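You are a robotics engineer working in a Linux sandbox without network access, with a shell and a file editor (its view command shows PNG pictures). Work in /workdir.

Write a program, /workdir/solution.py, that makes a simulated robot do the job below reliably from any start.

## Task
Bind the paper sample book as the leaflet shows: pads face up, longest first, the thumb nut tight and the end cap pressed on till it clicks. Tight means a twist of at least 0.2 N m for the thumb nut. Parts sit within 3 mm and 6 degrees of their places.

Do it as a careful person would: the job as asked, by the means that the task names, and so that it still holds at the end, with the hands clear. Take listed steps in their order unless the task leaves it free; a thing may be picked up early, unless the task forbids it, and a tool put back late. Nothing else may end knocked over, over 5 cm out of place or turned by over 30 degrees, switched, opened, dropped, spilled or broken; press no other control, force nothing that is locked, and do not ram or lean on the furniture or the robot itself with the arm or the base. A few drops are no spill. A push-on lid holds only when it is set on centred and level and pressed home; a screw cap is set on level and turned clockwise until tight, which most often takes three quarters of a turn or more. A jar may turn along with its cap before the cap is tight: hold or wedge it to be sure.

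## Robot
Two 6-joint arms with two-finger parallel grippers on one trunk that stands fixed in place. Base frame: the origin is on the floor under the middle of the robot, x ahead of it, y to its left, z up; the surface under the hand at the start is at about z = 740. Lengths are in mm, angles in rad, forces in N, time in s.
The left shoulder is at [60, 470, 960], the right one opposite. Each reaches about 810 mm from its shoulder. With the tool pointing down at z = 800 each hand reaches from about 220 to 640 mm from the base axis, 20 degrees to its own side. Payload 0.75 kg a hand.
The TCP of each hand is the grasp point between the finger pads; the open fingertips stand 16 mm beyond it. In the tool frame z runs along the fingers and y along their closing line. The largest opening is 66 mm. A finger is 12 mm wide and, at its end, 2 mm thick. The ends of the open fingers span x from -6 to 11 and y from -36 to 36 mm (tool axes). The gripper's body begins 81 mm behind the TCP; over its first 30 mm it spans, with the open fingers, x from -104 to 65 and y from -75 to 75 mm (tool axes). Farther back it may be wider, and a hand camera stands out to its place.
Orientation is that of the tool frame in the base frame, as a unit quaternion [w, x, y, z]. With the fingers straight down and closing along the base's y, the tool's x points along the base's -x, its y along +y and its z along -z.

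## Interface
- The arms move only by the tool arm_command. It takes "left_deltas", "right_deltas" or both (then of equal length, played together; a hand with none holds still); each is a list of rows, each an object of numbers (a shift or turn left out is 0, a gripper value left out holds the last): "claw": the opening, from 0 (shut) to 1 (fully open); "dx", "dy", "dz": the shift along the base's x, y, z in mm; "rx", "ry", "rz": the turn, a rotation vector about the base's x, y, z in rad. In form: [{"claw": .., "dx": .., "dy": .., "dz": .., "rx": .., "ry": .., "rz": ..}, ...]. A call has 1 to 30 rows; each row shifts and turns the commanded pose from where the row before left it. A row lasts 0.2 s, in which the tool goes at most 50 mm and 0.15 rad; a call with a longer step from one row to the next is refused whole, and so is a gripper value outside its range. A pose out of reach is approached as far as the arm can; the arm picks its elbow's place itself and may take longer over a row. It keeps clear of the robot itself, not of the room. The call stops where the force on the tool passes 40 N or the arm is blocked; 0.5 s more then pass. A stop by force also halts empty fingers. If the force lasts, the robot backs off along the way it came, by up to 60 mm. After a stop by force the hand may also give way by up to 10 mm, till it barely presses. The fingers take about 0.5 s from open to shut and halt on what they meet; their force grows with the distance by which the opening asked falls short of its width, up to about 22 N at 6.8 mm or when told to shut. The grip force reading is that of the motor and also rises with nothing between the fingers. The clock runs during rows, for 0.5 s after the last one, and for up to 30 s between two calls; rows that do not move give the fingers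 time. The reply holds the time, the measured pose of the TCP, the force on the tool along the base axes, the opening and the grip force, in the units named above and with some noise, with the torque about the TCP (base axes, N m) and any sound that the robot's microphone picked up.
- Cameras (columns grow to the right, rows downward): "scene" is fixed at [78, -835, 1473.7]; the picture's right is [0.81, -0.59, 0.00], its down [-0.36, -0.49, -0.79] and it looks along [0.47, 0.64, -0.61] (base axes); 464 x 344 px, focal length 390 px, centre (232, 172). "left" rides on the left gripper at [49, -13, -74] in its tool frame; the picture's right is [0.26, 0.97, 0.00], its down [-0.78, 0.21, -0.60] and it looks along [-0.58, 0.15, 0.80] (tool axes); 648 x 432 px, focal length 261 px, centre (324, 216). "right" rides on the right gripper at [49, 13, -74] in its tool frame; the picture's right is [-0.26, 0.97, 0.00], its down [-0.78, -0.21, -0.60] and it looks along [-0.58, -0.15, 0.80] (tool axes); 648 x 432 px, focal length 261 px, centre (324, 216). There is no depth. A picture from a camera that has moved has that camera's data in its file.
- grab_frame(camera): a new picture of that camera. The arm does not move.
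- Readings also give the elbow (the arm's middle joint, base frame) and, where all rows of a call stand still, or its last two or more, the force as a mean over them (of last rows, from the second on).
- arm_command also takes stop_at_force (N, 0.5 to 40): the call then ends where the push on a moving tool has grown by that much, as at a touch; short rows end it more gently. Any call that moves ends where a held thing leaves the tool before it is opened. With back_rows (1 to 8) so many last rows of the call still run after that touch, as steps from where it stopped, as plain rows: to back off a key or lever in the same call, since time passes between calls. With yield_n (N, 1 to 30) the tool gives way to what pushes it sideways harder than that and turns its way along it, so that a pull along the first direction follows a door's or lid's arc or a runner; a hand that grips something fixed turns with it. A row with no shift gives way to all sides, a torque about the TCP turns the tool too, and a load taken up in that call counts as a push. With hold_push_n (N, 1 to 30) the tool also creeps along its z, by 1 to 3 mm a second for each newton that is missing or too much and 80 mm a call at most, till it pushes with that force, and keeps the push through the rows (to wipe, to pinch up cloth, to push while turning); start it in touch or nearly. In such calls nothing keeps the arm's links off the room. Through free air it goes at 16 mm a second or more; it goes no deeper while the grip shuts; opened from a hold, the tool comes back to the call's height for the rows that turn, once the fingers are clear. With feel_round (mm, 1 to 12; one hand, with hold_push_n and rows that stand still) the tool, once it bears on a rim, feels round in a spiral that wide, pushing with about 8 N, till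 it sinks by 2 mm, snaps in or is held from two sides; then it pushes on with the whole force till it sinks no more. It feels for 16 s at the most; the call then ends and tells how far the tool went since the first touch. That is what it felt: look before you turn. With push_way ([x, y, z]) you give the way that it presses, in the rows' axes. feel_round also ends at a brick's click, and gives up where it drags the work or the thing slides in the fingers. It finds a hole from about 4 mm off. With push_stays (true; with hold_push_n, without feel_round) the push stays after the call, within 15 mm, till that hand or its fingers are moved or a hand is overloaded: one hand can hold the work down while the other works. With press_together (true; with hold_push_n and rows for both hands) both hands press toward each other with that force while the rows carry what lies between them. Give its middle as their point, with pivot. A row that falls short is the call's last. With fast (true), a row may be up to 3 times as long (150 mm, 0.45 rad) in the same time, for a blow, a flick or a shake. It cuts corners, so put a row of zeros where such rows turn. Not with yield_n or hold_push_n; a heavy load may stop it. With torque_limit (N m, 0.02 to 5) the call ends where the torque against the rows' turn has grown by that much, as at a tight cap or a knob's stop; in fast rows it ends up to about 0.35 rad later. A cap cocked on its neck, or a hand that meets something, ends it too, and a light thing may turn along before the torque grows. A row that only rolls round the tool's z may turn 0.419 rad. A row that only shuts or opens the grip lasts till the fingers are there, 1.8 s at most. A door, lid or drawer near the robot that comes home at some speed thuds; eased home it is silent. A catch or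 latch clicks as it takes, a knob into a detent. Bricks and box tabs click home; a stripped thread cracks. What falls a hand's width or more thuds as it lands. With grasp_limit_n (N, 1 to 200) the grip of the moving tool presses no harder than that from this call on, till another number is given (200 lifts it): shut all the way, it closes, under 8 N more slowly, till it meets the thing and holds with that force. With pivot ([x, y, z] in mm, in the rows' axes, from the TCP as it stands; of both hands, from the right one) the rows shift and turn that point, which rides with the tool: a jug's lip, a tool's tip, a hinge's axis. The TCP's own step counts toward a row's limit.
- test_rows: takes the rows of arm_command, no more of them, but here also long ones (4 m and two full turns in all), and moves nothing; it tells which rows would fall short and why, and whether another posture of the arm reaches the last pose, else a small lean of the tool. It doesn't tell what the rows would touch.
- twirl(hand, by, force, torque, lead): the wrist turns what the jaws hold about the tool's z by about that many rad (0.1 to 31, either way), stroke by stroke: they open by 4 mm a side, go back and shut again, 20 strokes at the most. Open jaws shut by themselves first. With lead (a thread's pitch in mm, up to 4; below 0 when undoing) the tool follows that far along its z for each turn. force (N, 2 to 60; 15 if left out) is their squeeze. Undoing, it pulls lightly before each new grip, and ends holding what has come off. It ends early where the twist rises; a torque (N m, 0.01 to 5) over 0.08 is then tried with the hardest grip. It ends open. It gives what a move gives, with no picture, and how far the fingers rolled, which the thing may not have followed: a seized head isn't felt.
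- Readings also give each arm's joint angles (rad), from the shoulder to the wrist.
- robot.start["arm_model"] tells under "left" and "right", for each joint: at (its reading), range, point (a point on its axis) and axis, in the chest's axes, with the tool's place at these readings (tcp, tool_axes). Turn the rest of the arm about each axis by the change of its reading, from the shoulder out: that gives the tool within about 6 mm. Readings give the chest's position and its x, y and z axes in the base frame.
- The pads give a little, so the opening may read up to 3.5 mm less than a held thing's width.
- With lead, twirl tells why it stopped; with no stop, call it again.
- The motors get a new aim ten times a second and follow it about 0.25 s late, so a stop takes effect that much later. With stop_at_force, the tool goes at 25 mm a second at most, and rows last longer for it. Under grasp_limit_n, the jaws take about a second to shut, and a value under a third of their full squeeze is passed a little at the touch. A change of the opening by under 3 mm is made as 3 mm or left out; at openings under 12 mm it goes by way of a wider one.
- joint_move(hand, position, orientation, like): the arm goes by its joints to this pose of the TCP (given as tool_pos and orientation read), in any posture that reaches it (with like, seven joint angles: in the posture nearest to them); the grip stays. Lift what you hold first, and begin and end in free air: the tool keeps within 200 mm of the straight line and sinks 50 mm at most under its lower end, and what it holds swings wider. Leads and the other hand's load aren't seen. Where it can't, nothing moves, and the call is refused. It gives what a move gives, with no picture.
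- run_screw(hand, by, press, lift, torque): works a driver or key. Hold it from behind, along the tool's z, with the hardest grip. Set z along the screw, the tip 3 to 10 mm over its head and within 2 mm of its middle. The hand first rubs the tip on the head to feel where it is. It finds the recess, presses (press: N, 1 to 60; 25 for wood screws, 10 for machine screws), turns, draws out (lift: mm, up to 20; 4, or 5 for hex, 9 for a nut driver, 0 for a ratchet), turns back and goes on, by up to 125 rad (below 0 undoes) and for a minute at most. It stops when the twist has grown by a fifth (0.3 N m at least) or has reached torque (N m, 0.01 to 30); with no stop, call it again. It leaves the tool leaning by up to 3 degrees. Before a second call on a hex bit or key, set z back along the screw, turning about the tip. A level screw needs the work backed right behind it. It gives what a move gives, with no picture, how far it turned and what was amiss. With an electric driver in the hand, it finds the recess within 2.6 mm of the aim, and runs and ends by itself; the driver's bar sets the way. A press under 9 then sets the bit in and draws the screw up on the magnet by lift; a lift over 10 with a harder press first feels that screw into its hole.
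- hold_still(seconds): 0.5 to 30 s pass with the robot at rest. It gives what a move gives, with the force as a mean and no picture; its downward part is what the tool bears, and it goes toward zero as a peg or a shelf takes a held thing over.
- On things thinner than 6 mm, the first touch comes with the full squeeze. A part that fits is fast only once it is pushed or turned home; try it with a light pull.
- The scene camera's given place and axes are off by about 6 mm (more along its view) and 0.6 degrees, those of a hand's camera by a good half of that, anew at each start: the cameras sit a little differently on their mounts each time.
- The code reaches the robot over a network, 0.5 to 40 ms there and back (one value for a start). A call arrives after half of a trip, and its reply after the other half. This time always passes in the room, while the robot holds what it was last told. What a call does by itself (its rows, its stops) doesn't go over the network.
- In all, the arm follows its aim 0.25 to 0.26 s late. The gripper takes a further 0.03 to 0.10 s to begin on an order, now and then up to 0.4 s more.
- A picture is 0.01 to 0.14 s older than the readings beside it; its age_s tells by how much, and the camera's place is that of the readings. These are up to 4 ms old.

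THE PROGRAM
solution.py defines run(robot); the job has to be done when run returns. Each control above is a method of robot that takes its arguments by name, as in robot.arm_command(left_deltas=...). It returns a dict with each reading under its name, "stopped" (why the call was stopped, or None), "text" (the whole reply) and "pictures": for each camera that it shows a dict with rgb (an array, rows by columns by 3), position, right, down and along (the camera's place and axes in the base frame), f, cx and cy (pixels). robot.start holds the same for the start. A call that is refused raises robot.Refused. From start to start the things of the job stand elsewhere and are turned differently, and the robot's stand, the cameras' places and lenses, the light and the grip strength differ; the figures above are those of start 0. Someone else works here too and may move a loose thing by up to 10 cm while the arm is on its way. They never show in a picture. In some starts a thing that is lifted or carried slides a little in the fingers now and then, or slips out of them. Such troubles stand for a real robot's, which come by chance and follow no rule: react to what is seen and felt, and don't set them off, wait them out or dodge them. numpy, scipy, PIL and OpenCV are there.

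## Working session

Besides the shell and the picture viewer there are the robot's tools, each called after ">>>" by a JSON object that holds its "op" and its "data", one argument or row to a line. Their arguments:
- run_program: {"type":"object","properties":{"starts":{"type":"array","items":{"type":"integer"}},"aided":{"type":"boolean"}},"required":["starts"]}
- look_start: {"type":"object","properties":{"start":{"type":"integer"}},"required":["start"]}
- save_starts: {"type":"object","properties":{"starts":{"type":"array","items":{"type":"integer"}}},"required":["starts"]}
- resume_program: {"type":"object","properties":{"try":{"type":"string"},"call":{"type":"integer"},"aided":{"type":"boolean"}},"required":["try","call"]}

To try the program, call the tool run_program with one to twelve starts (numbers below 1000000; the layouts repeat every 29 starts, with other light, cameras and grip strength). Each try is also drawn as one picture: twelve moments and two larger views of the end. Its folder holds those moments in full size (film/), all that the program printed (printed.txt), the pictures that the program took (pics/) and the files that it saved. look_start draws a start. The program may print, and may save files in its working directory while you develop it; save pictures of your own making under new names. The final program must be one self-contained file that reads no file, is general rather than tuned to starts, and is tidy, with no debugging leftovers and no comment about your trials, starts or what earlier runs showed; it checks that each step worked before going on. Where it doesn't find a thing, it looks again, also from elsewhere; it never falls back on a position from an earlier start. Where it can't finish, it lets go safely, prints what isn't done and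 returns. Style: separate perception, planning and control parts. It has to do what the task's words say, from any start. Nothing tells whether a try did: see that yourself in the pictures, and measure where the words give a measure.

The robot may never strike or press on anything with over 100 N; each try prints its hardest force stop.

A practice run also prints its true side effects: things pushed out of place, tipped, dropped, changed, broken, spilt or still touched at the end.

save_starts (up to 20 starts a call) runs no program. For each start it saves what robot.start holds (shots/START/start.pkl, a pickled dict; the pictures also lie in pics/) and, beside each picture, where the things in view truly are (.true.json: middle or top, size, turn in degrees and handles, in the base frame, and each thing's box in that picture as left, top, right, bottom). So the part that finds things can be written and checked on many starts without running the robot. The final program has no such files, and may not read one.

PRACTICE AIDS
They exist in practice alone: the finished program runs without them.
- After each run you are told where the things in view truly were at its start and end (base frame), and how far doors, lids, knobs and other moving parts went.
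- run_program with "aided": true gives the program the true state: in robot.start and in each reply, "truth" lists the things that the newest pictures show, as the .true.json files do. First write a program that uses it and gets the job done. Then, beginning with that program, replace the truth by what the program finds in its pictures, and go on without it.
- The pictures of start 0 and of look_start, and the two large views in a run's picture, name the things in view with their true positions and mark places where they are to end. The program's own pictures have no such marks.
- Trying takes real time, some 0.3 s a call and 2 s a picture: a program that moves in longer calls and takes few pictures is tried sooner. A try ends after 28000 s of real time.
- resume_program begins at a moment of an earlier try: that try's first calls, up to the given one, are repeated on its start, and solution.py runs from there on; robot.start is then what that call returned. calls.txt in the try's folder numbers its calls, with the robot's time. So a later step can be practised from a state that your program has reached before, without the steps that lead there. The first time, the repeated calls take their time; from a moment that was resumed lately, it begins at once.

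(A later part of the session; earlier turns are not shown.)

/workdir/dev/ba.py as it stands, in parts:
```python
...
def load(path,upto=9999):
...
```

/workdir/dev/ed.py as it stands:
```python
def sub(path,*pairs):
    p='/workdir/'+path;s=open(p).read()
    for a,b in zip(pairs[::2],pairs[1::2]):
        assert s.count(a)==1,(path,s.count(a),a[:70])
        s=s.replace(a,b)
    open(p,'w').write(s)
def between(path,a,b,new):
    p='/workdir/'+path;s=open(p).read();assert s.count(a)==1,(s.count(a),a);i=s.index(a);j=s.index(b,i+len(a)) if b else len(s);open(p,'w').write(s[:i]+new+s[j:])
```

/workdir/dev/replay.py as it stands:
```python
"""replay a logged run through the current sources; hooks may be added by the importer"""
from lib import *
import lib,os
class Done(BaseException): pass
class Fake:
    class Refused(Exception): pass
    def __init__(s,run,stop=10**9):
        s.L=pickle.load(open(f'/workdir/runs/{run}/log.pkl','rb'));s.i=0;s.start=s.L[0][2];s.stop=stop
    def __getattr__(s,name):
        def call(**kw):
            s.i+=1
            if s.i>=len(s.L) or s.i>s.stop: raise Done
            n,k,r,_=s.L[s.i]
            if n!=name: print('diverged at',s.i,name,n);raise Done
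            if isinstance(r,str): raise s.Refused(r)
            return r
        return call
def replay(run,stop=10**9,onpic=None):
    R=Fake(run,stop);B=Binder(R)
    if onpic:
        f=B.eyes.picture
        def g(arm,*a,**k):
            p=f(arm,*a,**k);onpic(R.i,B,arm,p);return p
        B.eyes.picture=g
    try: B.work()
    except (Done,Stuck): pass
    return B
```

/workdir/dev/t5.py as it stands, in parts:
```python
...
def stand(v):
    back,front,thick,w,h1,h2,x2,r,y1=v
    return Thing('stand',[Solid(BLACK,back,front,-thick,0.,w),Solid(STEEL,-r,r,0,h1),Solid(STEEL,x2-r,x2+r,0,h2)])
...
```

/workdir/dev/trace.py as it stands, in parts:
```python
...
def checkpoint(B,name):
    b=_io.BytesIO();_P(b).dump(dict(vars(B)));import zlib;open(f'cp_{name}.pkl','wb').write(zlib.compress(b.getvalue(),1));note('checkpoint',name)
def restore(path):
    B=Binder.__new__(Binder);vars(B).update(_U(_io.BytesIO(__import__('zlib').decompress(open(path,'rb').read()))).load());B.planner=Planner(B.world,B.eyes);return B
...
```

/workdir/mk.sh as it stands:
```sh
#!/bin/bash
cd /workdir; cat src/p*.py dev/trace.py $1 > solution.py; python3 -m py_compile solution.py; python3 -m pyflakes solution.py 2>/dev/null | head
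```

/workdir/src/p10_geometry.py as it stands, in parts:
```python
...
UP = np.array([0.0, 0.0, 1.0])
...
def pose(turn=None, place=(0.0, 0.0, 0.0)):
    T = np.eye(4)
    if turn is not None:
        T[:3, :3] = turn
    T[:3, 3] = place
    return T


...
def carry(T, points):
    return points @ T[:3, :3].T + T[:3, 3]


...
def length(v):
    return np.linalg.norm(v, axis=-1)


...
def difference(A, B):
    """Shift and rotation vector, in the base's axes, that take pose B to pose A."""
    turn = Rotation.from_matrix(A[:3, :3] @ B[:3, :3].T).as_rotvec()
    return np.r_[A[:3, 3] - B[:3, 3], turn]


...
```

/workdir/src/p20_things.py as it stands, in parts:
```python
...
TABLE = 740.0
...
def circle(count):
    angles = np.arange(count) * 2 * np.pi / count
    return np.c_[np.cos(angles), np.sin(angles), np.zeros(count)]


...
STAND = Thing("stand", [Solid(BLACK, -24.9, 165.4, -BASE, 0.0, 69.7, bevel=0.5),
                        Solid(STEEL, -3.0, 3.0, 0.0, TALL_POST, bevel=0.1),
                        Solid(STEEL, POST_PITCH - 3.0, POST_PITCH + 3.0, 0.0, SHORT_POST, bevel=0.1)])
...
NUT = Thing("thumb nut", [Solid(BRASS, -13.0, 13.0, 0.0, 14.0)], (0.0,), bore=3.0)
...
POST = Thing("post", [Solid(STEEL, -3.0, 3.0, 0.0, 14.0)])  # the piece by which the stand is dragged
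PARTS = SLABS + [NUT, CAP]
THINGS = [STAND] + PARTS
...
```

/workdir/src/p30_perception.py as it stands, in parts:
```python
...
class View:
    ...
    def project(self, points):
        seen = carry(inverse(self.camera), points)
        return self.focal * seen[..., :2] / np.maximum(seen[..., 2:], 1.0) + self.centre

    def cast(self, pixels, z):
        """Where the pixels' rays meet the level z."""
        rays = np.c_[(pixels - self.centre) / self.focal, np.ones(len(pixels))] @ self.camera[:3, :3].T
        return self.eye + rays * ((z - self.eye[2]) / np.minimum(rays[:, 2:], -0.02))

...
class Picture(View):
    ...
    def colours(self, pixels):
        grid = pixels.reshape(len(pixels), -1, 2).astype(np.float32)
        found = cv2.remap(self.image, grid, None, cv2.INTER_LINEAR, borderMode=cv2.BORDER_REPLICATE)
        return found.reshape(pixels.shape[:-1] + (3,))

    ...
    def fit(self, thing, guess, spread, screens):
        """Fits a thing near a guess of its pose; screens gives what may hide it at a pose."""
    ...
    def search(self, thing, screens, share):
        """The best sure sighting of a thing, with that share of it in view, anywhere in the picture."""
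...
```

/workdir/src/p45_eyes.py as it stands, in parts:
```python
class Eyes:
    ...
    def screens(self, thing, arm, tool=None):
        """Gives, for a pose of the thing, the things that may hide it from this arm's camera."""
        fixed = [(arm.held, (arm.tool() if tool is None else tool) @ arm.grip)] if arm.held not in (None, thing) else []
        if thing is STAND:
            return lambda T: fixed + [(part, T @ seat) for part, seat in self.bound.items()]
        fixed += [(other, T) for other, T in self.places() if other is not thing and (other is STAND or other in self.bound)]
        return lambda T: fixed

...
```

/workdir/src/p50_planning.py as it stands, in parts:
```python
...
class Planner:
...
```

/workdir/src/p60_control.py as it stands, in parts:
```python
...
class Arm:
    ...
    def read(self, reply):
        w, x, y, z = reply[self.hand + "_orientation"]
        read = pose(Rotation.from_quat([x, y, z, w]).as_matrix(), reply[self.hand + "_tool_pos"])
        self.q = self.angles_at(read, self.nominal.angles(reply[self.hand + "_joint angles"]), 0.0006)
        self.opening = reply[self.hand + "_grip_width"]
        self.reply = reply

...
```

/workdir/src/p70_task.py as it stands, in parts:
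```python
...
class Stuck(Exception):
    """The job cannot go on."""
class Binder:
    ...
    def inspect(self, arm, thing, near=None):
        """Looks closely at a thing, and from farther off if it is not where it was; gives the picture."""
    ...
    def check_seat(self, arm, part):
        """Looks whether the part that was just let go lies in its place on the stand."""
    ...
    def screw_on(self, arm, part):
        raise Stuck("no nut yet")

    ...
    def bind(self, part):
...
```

```bash
cd /workdir/runs/015_start17 && grep -E "bind|reached|check_seat|< aim|route|wiggle|REFUSED|!" notes.txt | cut -c1-170 | head -150; ls
```

```text
  33.3 #32  > bind white
  33.3 #32   > pick white route[left c12.3 x62 lean23 turn180 w48 (308.0,-26.0,740.0 y-90.0 s0.0)]
  47.2 #43   < pick route[left c10.3 x62 lean23 turn180 w48 (308.0,-26.0,740.0 y-90.0 s0.0)]
  55.1 #50   > pick white route[right c2.4 x6 lean0 turn-0 w48 ]
  68.3 #61   < pick route[right c0.4 x6 lean0 turn-0 w48 ]
  71.7 #64    < aim True
  78.1 #70    < reached 95.50 True [-0.52 -0.61 95.69 -0.97  0.59  0.02]
  81.1 #73    < reached 68.00 True [ 0.97  0.6  68.98  0.27 -0.28  0.01]
  86.2 #76    > check_seat R white
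  87.1 #78    < check_seat True
  87.1 #78  > bind pink
  99.1 #90   > pick pink route[right c15.8 x11 lean23 turn-10 w48 (308.0,-208.5,740.0 y90.0 s0.0)]
 108.8 #99   < pick route[right c13.8 x11 lean23 turn-10 w48 (308.0,-208.5,740.0 y90.0 s0.0)]
 118.5 #107  > pick pink route[right c2.2 x6 lean0 turn-0 w48 ]
 127.8 #117  < pick route[right c0.2 x6 lean0 turn-0 w48 ]
 131.0 #120   < aim True
 135.9 #124   < reached 95.50 False [ -0.15  -0.87 101.83  -0.35   0.09  -0.21]
 135.9 #124   > wiggle [3 4] 0.01 4.00
 139.5 #126   < reached 95.50 True [-0.05 -0.   96.5  -0.34  0.48 -0.21]
 142.4 #129   < reached 68.00 True [ 0.46  0.37 67.66  0.17 -0.29  0.17]
 147.2 #132   > check_seat R pink
 148.8 #134   < check_seat True
 148.8 #134 > bind yellow
 148.8 #134  > pick yellow route[right c2.0 x3 lean-11 turn-0 w48 ]
 158.4 #144  < pick route[right c0.0 x3 lean-11 turn-0 w48 ]
 161.1 #147   < aim True
 165.8 #151   < reached 95.50 True [-0.78 -1.02 94.24  0.27  0.2   0.18]
 168.5 #154   < reached 68.00 True [-0.06  0.02 64.46 -0.73 -0.22  0.03]
 173.1 #157   > check_seat R yellow
 174.8 #159   < check_seat True
 174.8 #159 > bind blue
 174.8 #159  > pick blue route[left c14.0 x-7 lean34 turn180 w48 (332.0,-90.5,740.0 y-90.0 s0.0)]
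 189.8 #171  < pick route[left c11.9 x-7 lean34 turn180 w48 (332.0,-90.5,740.0 y-90.0 s0.0)]
 199.6 #179  > pick blue route[right c2.1 x3 lean-11 turn-0 w48 ]
 212.7 #189  < pick route[right c0.1 x3 lean-11 turn-0 w48 ]
 216.1 #192   < aim True
 221.8 #197   < reached 95.50 True [-1.05 -0.44 96.61  0.08  0.43  0.05]
 224.7 #200   < reached 68.00 True [-0.72 -0.7  67.22 -0.24  0.31 -0.08]
 229.3 #203   > check_seat R blue
 231.0 #205   < check_seat True
 231.0 #205 > bind green
 231.0 #205  > pick green route[left c11.3 x40 lean23 turn180 w48 (308.0,-48.0,740.0 y-90.0 s0.0)]
 243.0 #214  < pick route[left c9.3 x40 lean23 turn180 w48 (308.0,-48.0,740.0 y-90.0 s0.0)]
 249.6 #220  > pick green route[right c2.1 x6 lean0 turn-0 w48 ]
 262.8 #231  < pick route[right c0.0 x6 lean0 turn-0 w48 ]
 266.2 #234   < aim True
 270.4 #238   < reached 95.50 True [-1.39 -0.73 95.64  0.21  0.52 -0.11]
 273.1 #241   < reached 68.00 True [-1.01 -0.57 66.67 -0.34  0.22 -0.04]
 277.2 #244   > check_seat R green
 278.2 #246   < check_seat True
 278.2 #246 > bind orange
 278.2 #246  > pick orange route[right c2.2 x6 lean0 turn-0 w48 ]
 288.9 #257  < pick route[right c0.2 x6 lean0 turn-0 w48 ]
 291.6 #260   < aim True
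 298.2 #266   < reached 95.50 False [-0.32  0.47 97.74  0.84  0.23  0.02]
 298.2 #266   > wiggle [3 4] 0.01 4.00
 301.8 #268   < reached 95.50 True [-0.8  -1.03 91.79  0.06  0.6   0.14]
 304.7 #271   < reached 68.00 True [-0.01 -0.21 68.43 -0.3   0.17 -0.21]
 308.9 #274   > check_seat R orange
 309.8 #276   < check_seat True
 309.8 #276 > bind purple
 309.8 #276  > pick purple route[left c11.3 x42 lean11 turn-0 w48 (308.0,-85.0,740.0 y90.0 s0.0)]
 323.5 #287  < pick route[left c9.3 x42 lean11 turn-0 w48 (308.0,-85.0,740.0 y90.0 s0.0)]
 332.7 #293  > pick purple route[right c1.7 x3 lean-11 turn-0 w48 ]
 345.7 #304  < pick route[right c-0.3 x3 lean-11 turn-0 w48 ]
 348.7 #307   < aim True
 353.3 #311   < reached 95.50 True [-0.56  0.41 96.92  0.05  0.07  0.21]
 356.2 #314   < reached 68.00 True [-0.73  0.1  67.94  0.04  0.13  0.13]
 360.2 #317   > check_seat R purple
 361.5 #319   < check_seat True
 361.5 #319 > bind cream
 361.5 #319  > pick cream route[right c1.7 x3 lean-11 turn-0 w48 ]
 372.4 #330  < pick route[right c-0.4 x3 lean-11 turn-0 w48 ]
 374.0 #332   < aim True
 378.3 #336   < reached 95.50 False [  1.06   0.4  101.83   0.1   -0.6    0.12]
 378.3 #336   > wiggle [3 4] 0.01 4.00
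 381.9 #338   < reached 95.50 True [ 1.25 -1.22 97.07 -0.31 -0.2  -0.03]
 384.9 #341   < reached 68.00 True [ 0.73 -0.47 69.08 -0.14  0.1  -0.24]
 388.7 #344   > check_seat R cream
 390.0 #346   < check_seat True
 390.0 #346 > bind red
 390.0 #346  > pick red route[left c11.4 x18 lean23 turn180 w48 (309.5,-59.0,740.0 y-30.0 s0.0)]
 402.4 #356  < pick route[left c9.4 x18 lean23 turn180 w48 (309.5,-59.0,740.0 y-30.0 s0.0)]
 403.5 #358   REFUSED joint_move it found no way there; nothing moved
 415.4 #366  > pick red route[right c1.5 x3 lean-11 turn-0 w48 ]
 428.4 #377  < pick route[right c-0.5 x3 lean-11 turn-0 w48 ]
 430.9 #380   < aim True
 435.4 #384   < reached 95.50 True [-0.8   0.12 97.27 -0.44  0.68 -0.09]
 438.5 #387   < reached 68.00 True [-0.05  0.47 68.11 -0.34  0.05  0.01]
 442.1 #390   > check_seat R red
 443.3 #392   < check_seat True
 443.3 #392 > bind cover
 443.3 #392  > pick cover route[left c10.8 x13 lean23 turn180 w48 (313.8,-61.5,740.0 y-30.0 s0.0)]
 457.2 #403  < pick route[left c8.8 x13 lean23 turn180 w48 (313.8,-61.5,740.0 y-30.0 s0.0)]
 457.2 #404   REFUSED joint_move it found no way there; nothing moved
 469.3 #412  > pick cover route[right c1.4 x3 lean-11 turn-0 w48 ]
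 482.2 #423  < pick route[right c-0.6 x3 lean-11 turn-0 w48 ]
 484.9 #426   < aim True
 490.4 #431   < reached 95.50 False [  2.04   0.11 100.82   0.4    1.89  -0.05]
 490.4 #431   > wiggle [3 4] 0.01 4.00
 494.0 #433   < reached 95.50 False [  3.17   1.17 100.5    0.75   1.88  -0.26]
 496.3 #436   < aim True
 501.7 #441   < reached 95.50 False [ 0.09  0.02 98.7   0.02 -0.    0.06]
 501.7 #441   > wiggle [3 4] 0.01 4.00
 505.3 #443   < reached 95.50 True [-0.7  -0.21 93.38 -0.15 -0.1   0.15]
 508.2 #446   < reached 68.00 True [ 0.4   0.52 68.71 -0.11  0.25 -0.39]
 511.6 #449   > check_seat R cover
 512.9 #451   < check_seat False
calls.txt
cp_blue.pkl
cp_cover.pkl
cp_cream.pkl
cp_green.pkl
cp_orange.pkl
cp_pink.pkl
cp_purple.pkl
cp_red.pkl
cp_white.pkl
cp_yellow.pkl
film
film.png
log.pkl
moves.pkl
notes.txt
pics
printed.txt
solution.py
```

View /workdir/runs/015_start17/film.png

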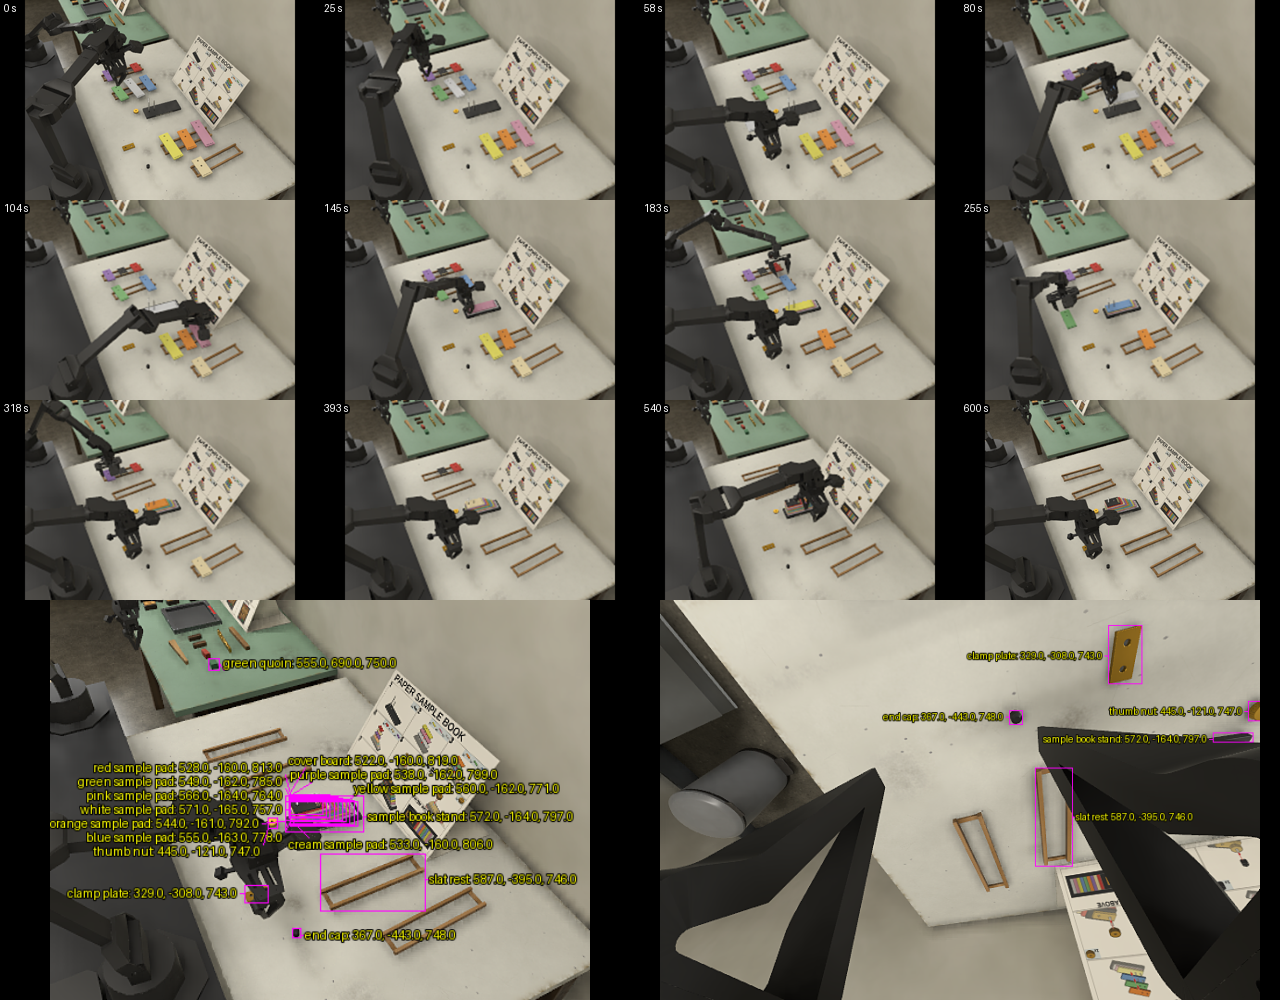

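```bash
cd /workdir/runs/015_start17 && grep -n -A12 "check_seat R cover" notes.txt | cut -c1-200; cat /workdir/dev/r3.py /workdir/dev/lib.py; ls pics | tail -60 | head -30
```

```text
594: 511.6 #449   > check_seat R cover
595- 511.6 #449    > inspect R stand
596- 512.9 #451     < observe r stand sh0.73 sc1.00 sp0.05 mk0.54 (508.6,-154.4,753.6 y-5.5 s0.1)
597- 512.9 #451    < inspect pic
598- 512.9 #451   < check_seat False
599- 512.9 #451  < thread False
600- 512.9 #451  > sweep [cover] 0.00
601- 517.7 #455   < observe l thumb sh1.00 sc0.83 sp0.10 mk1.00 (451.4,-117.9,740.0 y14.3 s0.0)
602- 518.8 #457   < observe l thumb sh1.00 sc0.76 sp0.09 mk1.00 (451.4,-117.9,740.0 y16.3 s0.0)
603- 529.9 #468   < observe r stand sh0.67 sc1.00 sp0.08 mk0.58 (508.5,-154.6,753.6 y-5.5 s0.1)
604- 531.7 #470   < observe r stand sh0.79 sc0.99 sp0.07 mk0.65 (508.5,-154.5,753.6 y-5.6 s0.1)
605- 531.7 #470   < observe r thumb sh1.00 sc1.00 sp0.11 mk1.00 (451.3,-117.8,740.0 y16.6 s0.0)
606- 531.7 #470   < observe r end sh1.00 sc1.00 sp0.01 mk0.98 (373.6,-441.5,739.9 y-2.6 s0.0)
from replay import *
ims=[]
def on(i,B,arm,p):
    if i in map(int,sys.argv[2:]):
        S=B.world.poses[STAND];g=p.fit(STAND,S,[2.]*3+[.02]*3,B.eyes.screens(STAND,arm));part=list(B.eyes.bound)[-1]
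        h=p.fit(part,S@B.eyes.bound[part],[2.]*3+[.03]*3,B.eyes.screens(part,arm))
        print(i,g and (np.array([g.share,g.score,g.spill,g.marks]),difference(g.pose,S)),h and(np.array([h.share,h.score]),difference(h.pose,S@B.eyes.bound[part])))
        ims.append(draw(p,[g,h],2)[:600,250:1050])
replay(sys.argv[1],stop=int(sys.argv[-1]),onpic=on);sheet(ims,2)
import glob,pickle,json,sys,time
for _f in sorted(glob.glob('/workdir/src/p*.py')): exec(compile(open(_f).read(),_f,'exec'))
np.set_printoptions(precision=2,suppress=True,linewidth=170)
def qT(r,h):
    q=r[h+'_orientation'];return pose(Rotation.from_quat([q[1],q[2],q[3],q[0]]).as_matrix(),r[h+'_tool_pos'])
def camT(p): return from_axes([p['right'],p['down'],p['along']],p['position'])
def start(s): return pickle.load(open(f'/workdir/shots/{s}/start.pkl','rb'))
def true_poses(things):
    out={}
    for t in things:
        for th in THINGS:
            if t['name'].split()[0]==th.name.split()[0] or (th is STAND and 'stand' in t['name']):
                T=level(*t['centre'],np.radians(t['yaw']))@shift(-th.body.middle[0]);T[2,3]=t['foot_top_z'][0]-th.body.low[2];out[th]=T
    return out
def truth_at(s):
    return true_poses([t for c in('scene','left','right') for t in json.load(open(f'/workdir/shots/{s}/pics/000_{c}.true.json'))['things']])
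def draw(pic,sights,scale=2,mask=True):
    im=np.clip(pic.image*170,0,255).astype(np.uint8)
    if mask: im[pic.clear==0,2]=np.maximum(im[pic.clear==0,2],80)
    im=cv2.resize(im,None,fx=scale,fy=scale,interpolation=cv2.INTER_CUBIC)[:,:,::-1].copy()
    for f in sights:
        if f is None: continue
        for u,m in zip(pic.project(carry(f.pose,f.edges.points)),f.matched):
            cv2.circle(im,tuple(np.round((u+.5)*scale-.5).astype(int).tolist()),1,(0,255,0) if m else (0,0,255),-1)
    return im
def sheet(ims,cols,out='/workdir/v/m.png'):
    ims=list(ims)
    while len(ims)%cols: ims.append(ims[0]*0)
    cv2.imwrite(out,np.vstack([np.hstack(ims[i:i+cols]) for i in range(0,len(ims),cols)]))
535_left.json
535_left.png
537_left.json
537_left.png
539_left.json
539_left.png
541_left.json
541_left.png
543_left.json
543_left.png
546_right.json
546_right.png
548_right.json
548_right.png
550_right.json
550_right.png
552_right.json
552_right.png
554_right.json
554_right.png
556_right.json
556_right.png
558_right.json
558_right.png
560_right.json
560_right.png
562_right.json
562_right.png
564_right.json
564_right.png
```

```bash
cd /workdir/dev && time python3 r3.py 015_start17 392 451
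```

```text
392 (array([0.73, 1.  , 0.04, 0.98]), array([-1.87,  0.44, -0.61, -0.  ,  0.01, -0.  ])) (array([1.  , 0.96]), array([-1.43,  0.05,  0.58,  0.  ,  0.  ,  0.01]))
451 (array([0.73, 1.  , 0.05, 0.89]), array([-0.74,  0.71,  0.47,  0.  ,  0.  ,  0.  ])) (array([1.  , 0.55]), array([-2.16,  0.75,  2.32, -0.  ,  0.  ,  0.  ]))
real	0m28.095s
user	0m35.258s
sys	0m1.012s
```

View /workdir/v/m.png

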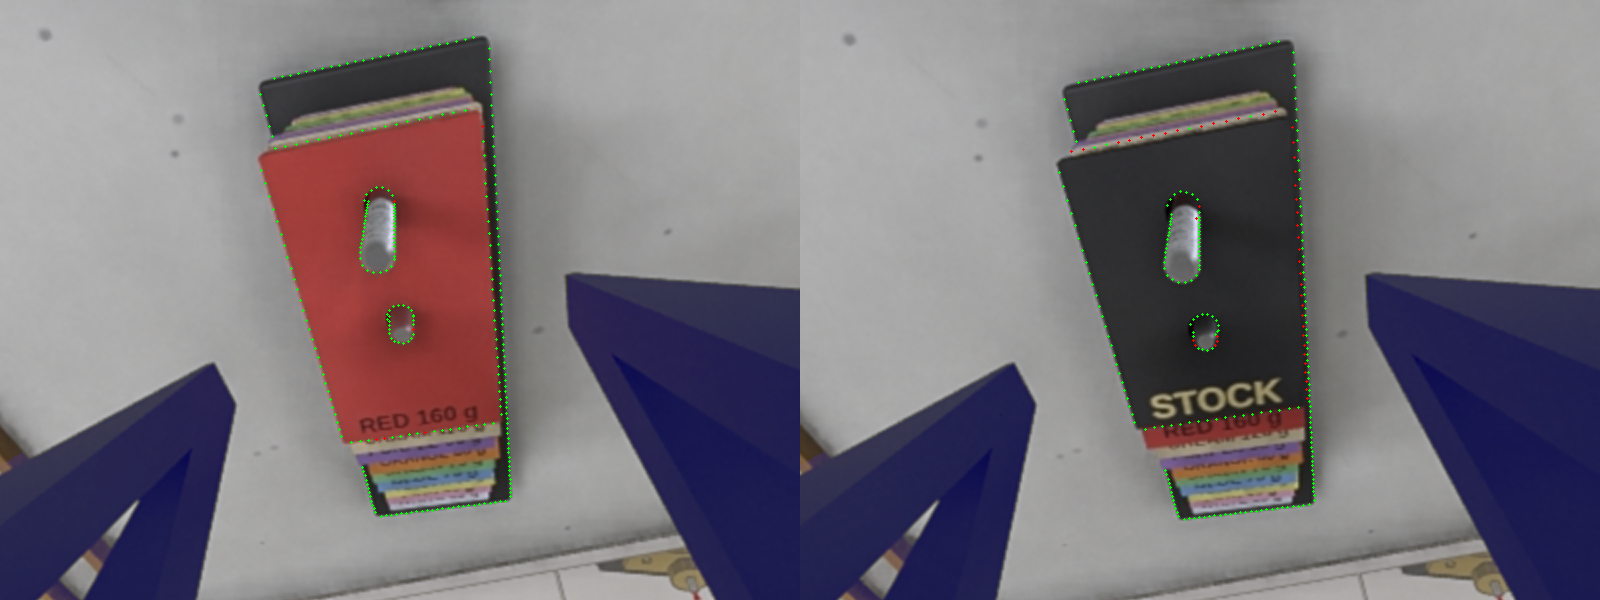

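```bash
cd /workdir && python3 - <<'E'
import json,glob,collections
d=collections.defaultdict(set)
for f in glob.glob('shots/*/pics/000_*.true.json'):
    for t in json.load(open(f))['things']:
        if any(k in t['name'] for k in('cover','red s','plate','nut','cap','stand','white')): d[t['name']].add(str(t.get('size')))
for k,v in d.items(): print(k,list(v)[:6])
t=json.load(open('shots/17/pics/000_scene.true.json'))
print([x for x in t['things'] if 'cover' in x['name'] or 'cap' in x['name'] or 'nut' in x['name'] or 'stand' in x['name']]); print([k for k in t])
E
ls v | head -50
```

```text
sample book stand ['[190.0, 70.0, 114.0]']
white sample pad ['[168.0, 48.0, 7.0]']
red sample pad ['[80.0, 48.0, 7.0]']
cover board ['[70.0, 48.0, 5.0]']
clamp plate ['[56.0, 26.0, 6.0]']
thumb nut ['[26.0, 26.0, 14.0]']
end cap ['[15.0, 15.0, 16.0]']
[{'name': 'sample book stand', 'centre': [572.0, -164.0, 797.0], 'size': [190.0, 70.0, 114.0], 'yaw': -6.0, 'tilt': 0, 'foot_top_z': [740.0, 854.0], 'box': [202, 168, 269, 205]}, {'name': 'cover board', 'centre': [496.0, 212.0, 754.0], 'size': [70.0, 48.0, 5.0], 'yaw': -87.0, 'tilt': 0, 'foot_top_z': [752.0, 757.0]}, {'name': 'thumb nut', 'centre': [445.0, -121.0, 747.0], 'size': [26.0, 26.0, 14.0], 'yaw': 174.0, 'tilt': 0, 'foot_top_z': [740.0, 754.0], 'box': [186, 187, 195, 196]}, {'name': 'end cap', 'centre': [367.0, -443.0, 748.0], 'size': [15.0, 15.0, 16.0], 'yaw': -78.0, 'tilt': 0, 'foot_top_z': [740.0, 756.0], 'box': [208, 282, 215, 290]}]
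['time_s', 'things']
a.png
b.png
c.png
d.png
f.png
m.png
m1.png
m2.png
r0.png
r1.png
r10.png
r11.png
r12.png
r13.png
r14.png
r15.png
r2.png
r3.png
r4.png
r5.png
r6.png
r7.png
r8.png
r9.png
```

```bash
cd /workdir/dev && python3 - <<'E'
from ed import *
between('src/p70_task.py','    def check_seat(','    def screw_on(','''    def check_seat(self, arm, part):
        """Looks whether the part that was just let go lies in its place on the stand."""
        picture = self.inspect(arm, STAND)
        if picture:
            seat = self.world.poses[STAND] @ self.eyes.bound[part]
            sighting = picture.fit(part, seat, [0.8] * 3 + [0.02] * 3, self.eyes.screens(part, arm))
            if sighting and sighting.score > 0.45:
                miss = difference(sighting.pose, seat)
                if length(miss[:2]) < 3.0 and abs(miss[2]) < 5.0 and length(miss[3:]) < 0.08:
                    return True
        del self.eyes.bound[part]
        return False

''')
E
cat > /workdir/dev/x1.py <<'E'

def _run(robot):
    B=restore('/workdir/runs/015_start17/cp_cover.pkl')
    def stop(arm,part):
        checkpoint(B,'nutheld');raise Stuck('nut held')
    B.screw_on=None;del B.screw_on
    Binder.screw_on=lambda s,arm,part: stop(arm,part)
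    try:
        for part in PARTS:
            if part not in B.eyes.bound: B.bind(part)
    except Stuck as e: print(e)
E
cd /workdir && ./mk.sh dev/x1.py; sed -n 390,394p runs/015_start17/calls.txt | cut -c1-150
```

```text
390 443.3 s joint_move
391 443.3 s grab_frame
392 444.5 s joint_move
393 446.7 s joint_move
394 448.7 s joint_move
```

>>> {"op": "resume_program", "data": {
  "try": "015_start17",
  "call": 392,
  "aided": true
}}

```text
start 17: the program ran to its end; ended at 690 s after 223 calls; force stops 0; side effects: sw nut is still touched; picture: runs/016_start17/film.png
truly, at the start (base frame, mm): sample book stand middle [572.0, -164.0, 797.0], turned -6.0 degrees; white sample pad middle [502.0, 45.0, 755.0], turned -84.0 degrees; pink sample pad middle [672.0, -395.0, 755.0], turned -94.0 degrees; yellow sample pad middle [502.0, -395.0, 755.0], turned -88.0 degrees; blue sample pad middle [586.0, 50.0, 755.0], turned -89.0 degrees; green sample pad middle [417.0, 40.0, 755.0], turned -84.0 degrees; orange sample pad middle [587.0, -395.0, 755.0], turned -94.0 degrees; purple sample pad middle [411.0, 212.0, 755.0], turned -88.0 degrees; cream sample pad middle [571.0, -551.0, 755.0], turned -89.0 degrees; red sample pad middle [581.0, 212.0, 755.0], turned -87.0 degrees; cover board middle [496.0, 212.0, 754.0], turned -87.0 degrees; clamp plate middle [329.0, -308.0, 743.0], turned 178.0 degrees; thumb nut middle [445.0, -121.0, 747.0], turned 174.0 degrees; end cap middle [367.0, -443.0, 748.0], turned -78.0 degrees; slat rest middle [502.0, 45.0, 746.0], turned -87.0 degrees; slat rest middle [496.0, 212.0, 746.0], turned -90.0 degrees
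truly, at the end (base frame, mm): sample book stand middle [572.0, -164.0, 797.0], turned -6.0 degrees; white sample pad middle [571.0, -165.0, 757.0], turned -6.0 degrees; pink sample pad middle [566.0, -164.0, 764.0], turned -6.0 degrees; yellow sample pad middle [560.0, -162.0, 771.0], turned -6.0 degrees; blue sample pad middle [555.0, -163.0, 778.0], turned -6.0 degrees; green sample pad middle [549.0, -162.0, 785.0], turned -6.0 degrees; orange sample pad middle [544.0, -161.0, 792.0], turned -5.0 degrees; purple sample pad middle [538.0, -162.0, 799.0], turned -6.0 degrees; cream sample pad middle [534.0, -160.0, 806.0], turned -6.0 degrees; red sample pad middle [574.0, -165.0, 813.0], turned -5.0 degrees; cover board middle [523.0, -159.0, 817.0], turned -6.0 degrees; clamp plate middle [516.0, -159.0, 821.0], turned -6.0 degrees; thumb nut middle [337.0, -149.0, 784.0], turned 111.0 degrees; end cap middle [367.0, -443.0, 748.0], turned -78.0 degrees; slat rest middle [502.0, 45.0, 746.0], turned -87.0 degrees; slat rest middle [587.0, -395.0, 746.0], turned -90.0 degrees
nut held
cpu 14
```

```bash
cd /workdir/runs/016_start17 && grep -E "bind|reached|check_seat|< aim|route|wiggle|REFUSED|!|sweep|checkp" notes.txt | cut -c1-170 | head -70; head -3 calls.txt; sed -n 391,396p calls.txt; head -3 ../015_start17/calls.txt
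```

```text
   0.0 #0   checkpoint cover
   0.0 #0   > bind cover
   0.0 #0    > pick cover route[left c10.8 x13 lean23 turn180 w48 (313.8,-61.5,740.0 y-30.0 s0.0)]
 457.5 #10   < pick route[left c8.8 x13 lean23 turn180 w48 (313.8,-61.5,740.0 y-30.0 s0.0)]
 457.5 #11    REFUSED joint_move it found no way there; nothing moved
 468.6 #19   > pick cover route[right c1.4 x3 lean-11 turn-0 w48 ]
 481.4 #30   < pick route[right c-0.6 x3 lean-11 turn-0 w48 ]
 484.1 #33    < aim True
 487.7 #36    < reached 95.50 False [  4.06   0.52 101.43   1.12  -7.37  -0.34]
 487.7 #36    > wiggle [3 4] 0.01 4.00
 491.3 #38    < reached 95.50 False [  5.77   2.16 101.62   0.92  -7.25  -0.25]
 493.7 #41    < aim True
 496.9 #44    < reached 95.50 True [ 0.24 -0.2  95.15 -1.83  0.88 -0.13]
 499.7 #47    < reached 68.00 True [ 0.74  0.57 68.34 -0.28 -0.15 -0.2 ]
 503.1 #50    > check_seat R cover
 507.1 #54    < check_seat True
 507.1 #54  checkpoint clamp
 507.1 #54  > bind clamp
 507.1 #54   > pick clamp route[right c1.3 x3 lean-11 turn-0 w26 ]
 518.8 #65   < pick route[right c-0.7 x3 lean-11 turn-0 w26 ]
 523.5 #68    < aim True
 527.1 #71    < reached 95.50 True [ 0.26 -0.64 95.6  -0.5   1.03 -0.18]
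 529.8 #74    < reached 68.50 True [-0.1  -0.41 68.77 -1.94 -0.28  0.15]
 533.2 #77    > check_seat R clamp
 535.1 #80    < check_seat True
 535.1 #80  checkpoint thumb
 535.1 #80  > bind thumb
 535.1 #80   > pick thumb route[right c9.5 x-3 lean23 turn150 w26 (332.0,-144.0,740.0 y180.0 s0.0)]
 551.0 #93   > pick thumb route[right c9.5 x-4 lean23 turn165 w26 (332.0,-168.0,740.0 y180.0 s0.0)]
 564.9 #106  > pick thumb route[right c9.5 x-2 lean11 turn150 w26 (332.0,-144.0,740.0 y-60.0 s0.0)]
 574.4 #116  < pick route[right c7.4 x-2 lean11 turn150 w26 (332.0,-144.0,740.0 y-60.0 s0.0)]
 581.8 #122  > pick thumb route[right c0.6 x0 lean0 turn45 w26 ]
 597.0 #135  > pick thumb route[right c0.6 x0 lean0 turn45 w26 ]
 611.3 #148  > pick thumb route[right c0.6 x0 lean0 turn60 w26 ]
 625.1 #161  > pick thumb route[right c0.6 x0 lean0 turn60 w26 ]
 639.5 #174  > pick thumb route[right c0.6 x0 lean0 turn75 w26 ]
 653.3 #187  > pick thumb route[right c0.6 x0 lean0 turn60 w26 ]
 667.8 #200  > pick thumb route[right c0.6 x0 lean0 turn75 w26 ]
 681.6 #213  > pick thumb route[right c0.6 x0 lean0 turn75 w26 ]
 690.4 #223  < pick route[right c-0.9 x0 lean0 turn75 w26 ]
 690.4 #223  checkpoint nutheld
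1 1.9 s joint_move
2 3.9 s joint_move
3 3.9 s grab_frame
391 443.8 s grab_frame
392 444.9 s joint_move
393 446.1 s joint_move
394 448.4 s joint_move
395 450.4 s joint_move
396 450.4 s grab_frame
1 1.9 s joint_move
2 3.9 s joint_move
3 3.9 s grab_frame
```

View /workdir/runs/016_start17/film.png

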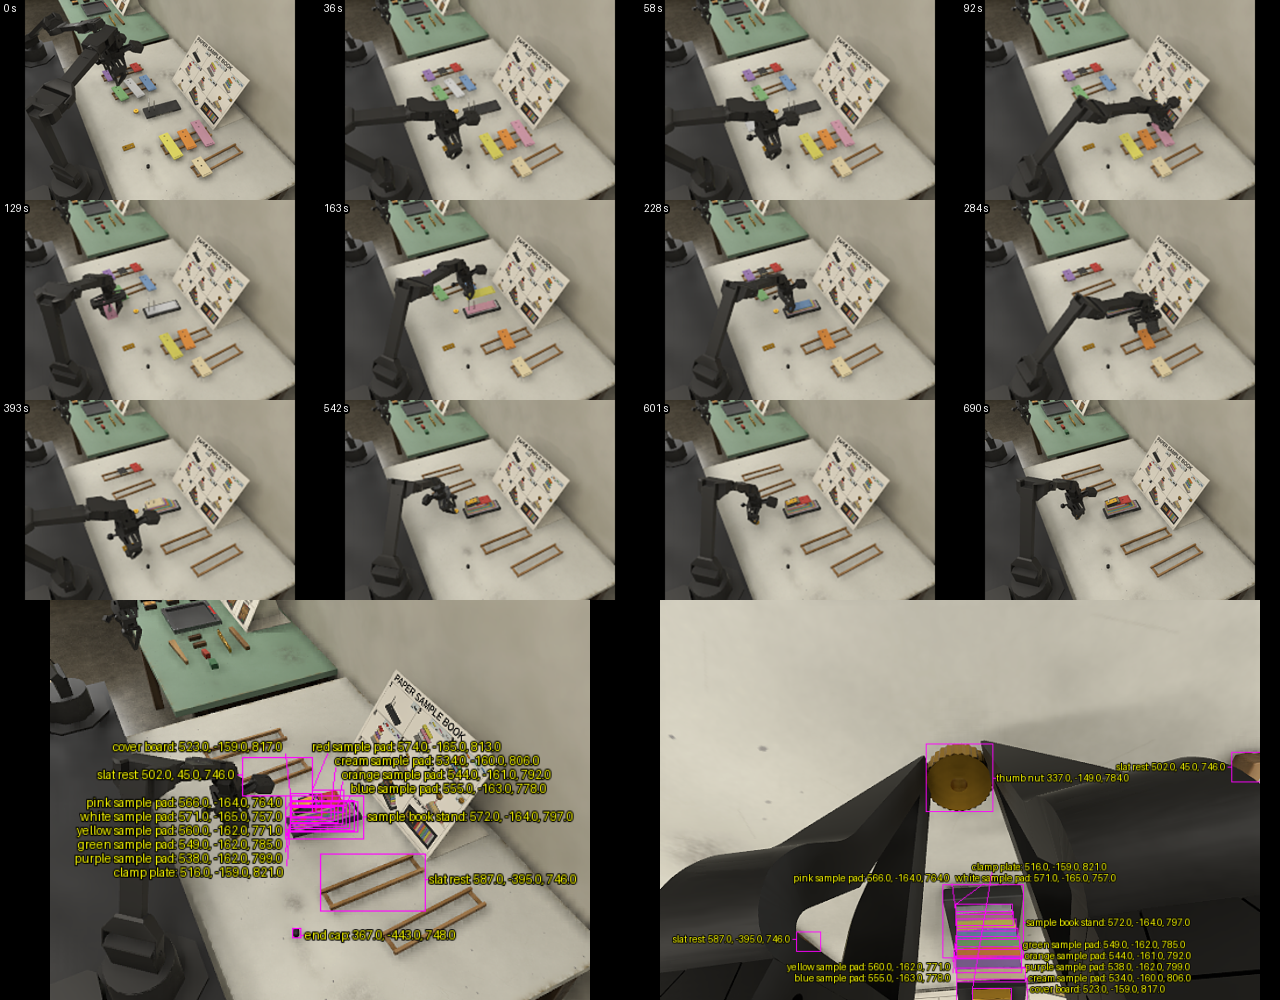

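```bash
cd /workdir/runs/016_start17 && grep -A16 "581.8 #122  > pick" notes.txt | cut -c1-200; python3 - <<'E'
import pickle,cv2,numpy as np
L=pickle.load(open('log.pkl','rb'))
idx=[i for i,l in enumerate(L) if l[0]=='grab_frame' and 80<i<140]
print(idx)
ims=[]
for i in (idx[0],idx[1],idx[-4],idx[-3],idx[-2],223):
    p=list(L[i][2]['pictures'].values())[0]['rgb'];ims.append(cv2.resize(p[110:290,230:410,::-1],None,fx=3,fy=3,interpolation=cv2.INTER_CUBIC))
cv2.imwrite('/workdir/v/m.png',np.vstack([np.hstack(ims[:3]),np.hstack(ims[3:])]))
E
```

```text
 581.8 #122  > pick thumb route[right c0.6 x0 lean0 turn45 w26 ]
 581.8 #122   > inspect R thumb (332.8,-143.9,758.2 y165.0 s0.3)
 584.8 #125    < observe r thumb sh1.00 sc0.65 sp0.11 mk1.00 (333.5,-142.8,743.7 y-60.2 s0.0)
 584.8 #125   < inspect pic
 587.2 #127   < move R (333.5,-142.8,775.0 y164.8 s0.0) [ 0.   -0.9   0.48 -0.1  -0.15  0.12] [-6.40 -9.10 5.40]
 588.3 #128   < move R (333.5,-142.8,768.0 y164.8 s0.0) [-0.04 -0.15 -0.25 -0.11  0.02 -0.01] [-7.20 -9.50 5.70]
 589.6 #129   < move R (333.5,-142.8,761.0 y164.8 s0.0) [-0.32  0.08 -0.6   0.16 -0.1  -0.07] [1.30 2.20 4.80]
 591.0 #130   < set_opening R 0.00 23.00
 592.5 #131   < move R (332.9,-143.1,795.0 y164.8 s0.2) [-0.01  0.31  1.63  0.41  0.05  0.27] [-1.20 -0.30 -9.10]
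 592.5 #132   grip False [0. 0. 0. 0. 0. 0.] tip [-2.09 -2.09  0.85]
 594.5 #133   < move R (333.5,-142.8,761.0 y164.8 s0.0) [ 0.38 -0.47 -0.53 -0.02 -0.12  0.09] [-6.30 -8.60 4.40]
 597.0 #135   < move R (333.5,-142.8,806.0 y164.8 s0.0) [ 0.65  0.11  2.3   0.52 -0.5   0.18] [1.10 0.30 -9.00]
 597.0 #135  > pick thumb route[right c0.6 x0 lean0 turn45 w26 ]
 597.0 #135   > inspect R thumb (333.5,-142.8,761.0 y164.8 s0.0)
 598.7 #138    < observe r thumb sh1.00 sc0.76 sp0.11 mk1.00 (335.2,-142.9,744.1 y-71.4 s0.1)
 598.7 #138   < inspect pic
 601.3 #140   < move R (335.3,-143.0,775.4 y153.6 s0.1) [ 0.73  0.58  1.07  0.36 -0.18  0.38] [-5.50 -5.00 4.00]
[83, 90, 96, 103, 109, 116, 118, 125, 132, 138]
```

View /workdir/v/m.png

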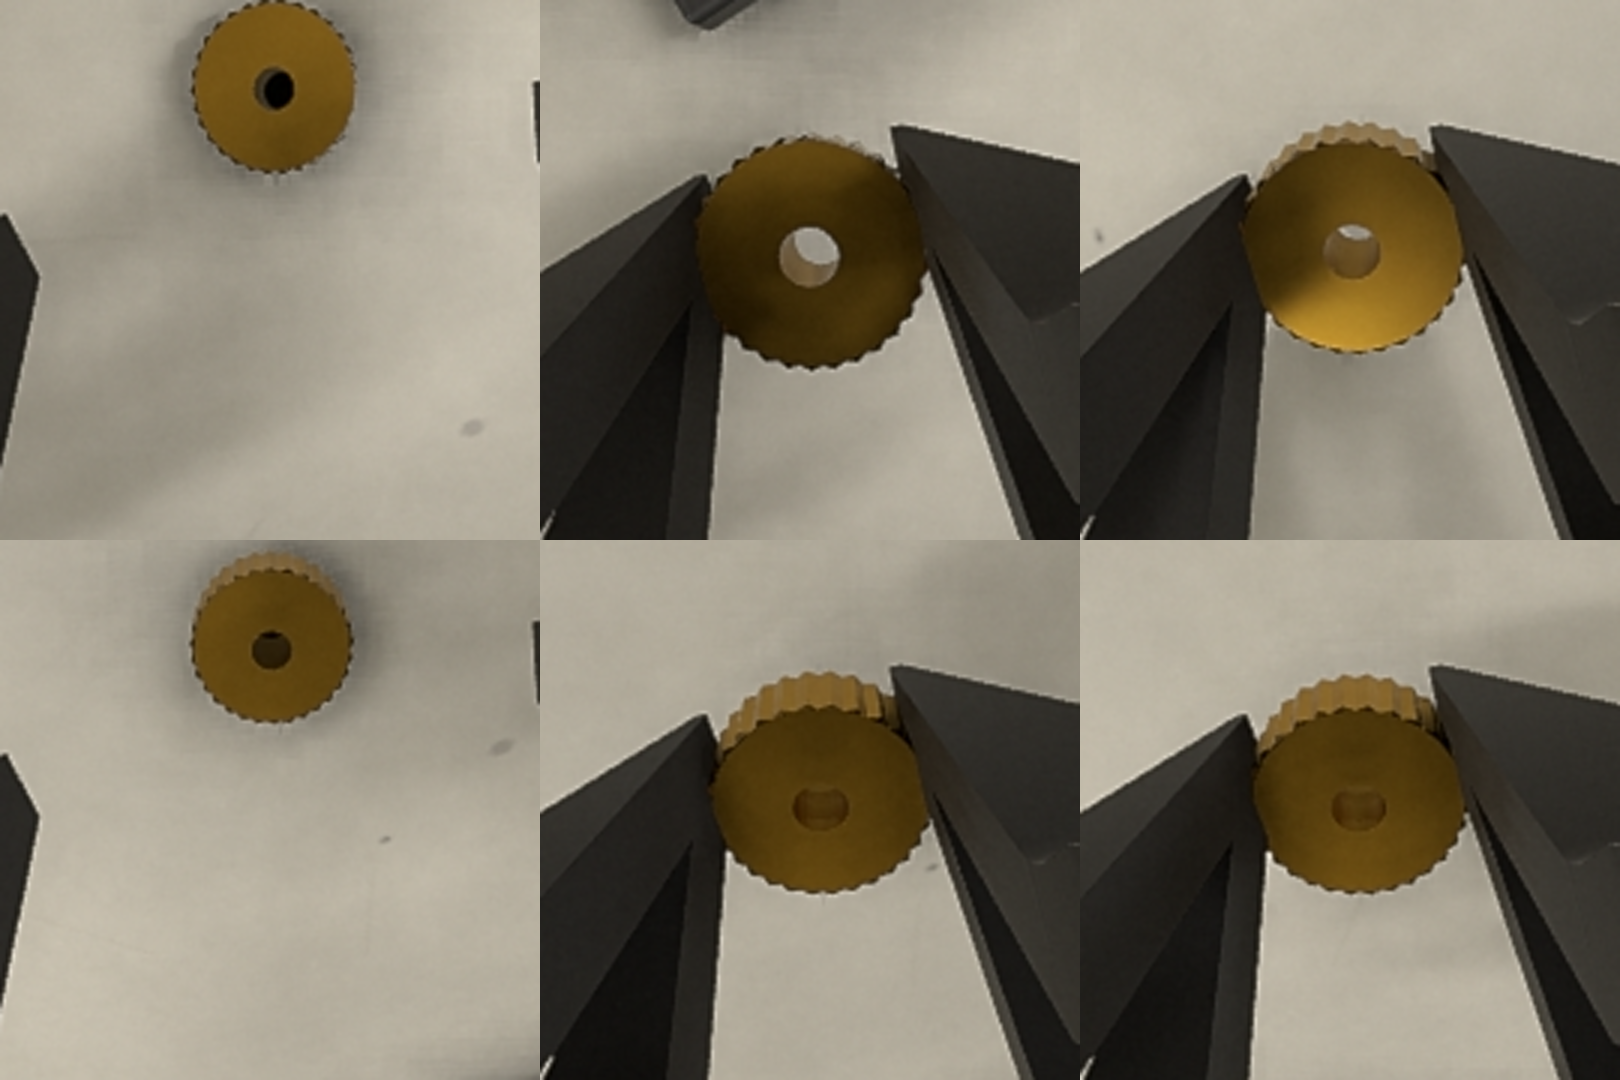

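```bash
cd /workdir/dev && cat >> replay.py <<'E'
import io,zlib
def load_cp(path,R=None):
    class U(pickle.Unpickler):
        def persistent_load(s,i): return R if i=='R' else None if i=='P' else getattr(lib,i[1:]) if i[0]=='C' else {t.name:t for t in THINGS+[POST]}[i[1:]]
        def find_class(s,m,n): return getattr(lib,n) if n in('World','Arm','Eyes','Chain','Floor','Route','Grasp') else super().find_class(m,n)
    B=Binder.__new__(Binder);vars(B).update(U(io.BytesIO(zlib.decompress(open('/workdir/runs/'+path,'rb').read()))).load());B.planner=Planner(B.world,B.eyes);return B
def at(B,run,i,_c={}):
    """picture i of a run, seen with the state B"""
    if run not in _c: _c[run]=pickle.load(open(f'/workdir/runs/{run}/log.pkl','rb'))
    L=_c[run];hand=L[i][1]['camera'];arm=B.arms[hand]
    j=max(k for k in range(i) if isinstance(L[k][2],dict) and hand+'_tool_pos' in L[k][2]);arm.read(L[j][2])
    class R:
        def grab_frame(s,**k): return L[i][2]
    B.eyes.robot=R();return arm,B.eyes.picture(arm)
E
cat > n1.py <<'E'
from replay import *
B=load_cp('016_start17/cp_thumb.pkl')
arm,p=at(B,'016_start17',83)
g=p.search(NUT,B.eyes.screens(NUT,arm),0.3);print(g.pose[:3,3],B.world.poses[NUT][:3,3],p.eye)
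T=pose(None,g.pose[:3,3]);c=carry(T,14*UP);c=p.cast(p.project(c[None]),TABLE+14)[0]
ang=circle(360);rs=np.arange(1,15,.05)
pts=c+rs[None,:,None]*ang[:,None];col=p.colours(p.project(pts)).mean(-1)
d=np.abs(np.gradient(col,axis=1))
o=rs>10.5;r=rs[o][d[:,o].argmax(1)];print(np.percentile(r,[5,25,50,75,95]),r.mean());print(r[:60].round(1))
o=rs<5;r=rs[o][d[:,o].argmax(1)];print(np.percentile(r,[5,25,50,75,95]))
E
python3 n1.py
```

```text
[ 451.75 -119.11  742.45] [ 451.64 -117.27  739.99] [ 441.37 -127.62  882.94]
[12.65 12.95 13.2  13.35 13.55] 13.158888888888898
[13.3 13.5 13.2 13.2 13.2 13.  13.  13.1 13.3 13.4 13.3 13.6 13.3 13.4 13.4 13.3 13.4 13.4 13.2 13.1 13.1 13.3 13.3 13.5 13.5 13.3 13.5 13.5 13.3 13.2 13.1 13.  13.1
 13.4 13.3 13.4 13.4 13.1 13.  13.7 12.8 13.  12.9 13.1 13.  13.4 13.5 13.5 13.3 13.6 13.6 13.6 13.5 13.2 13.5 13.5 13.3 13.3 13.4 13.2]
[1.55 1.8  2.8  3.1  3.25]
```

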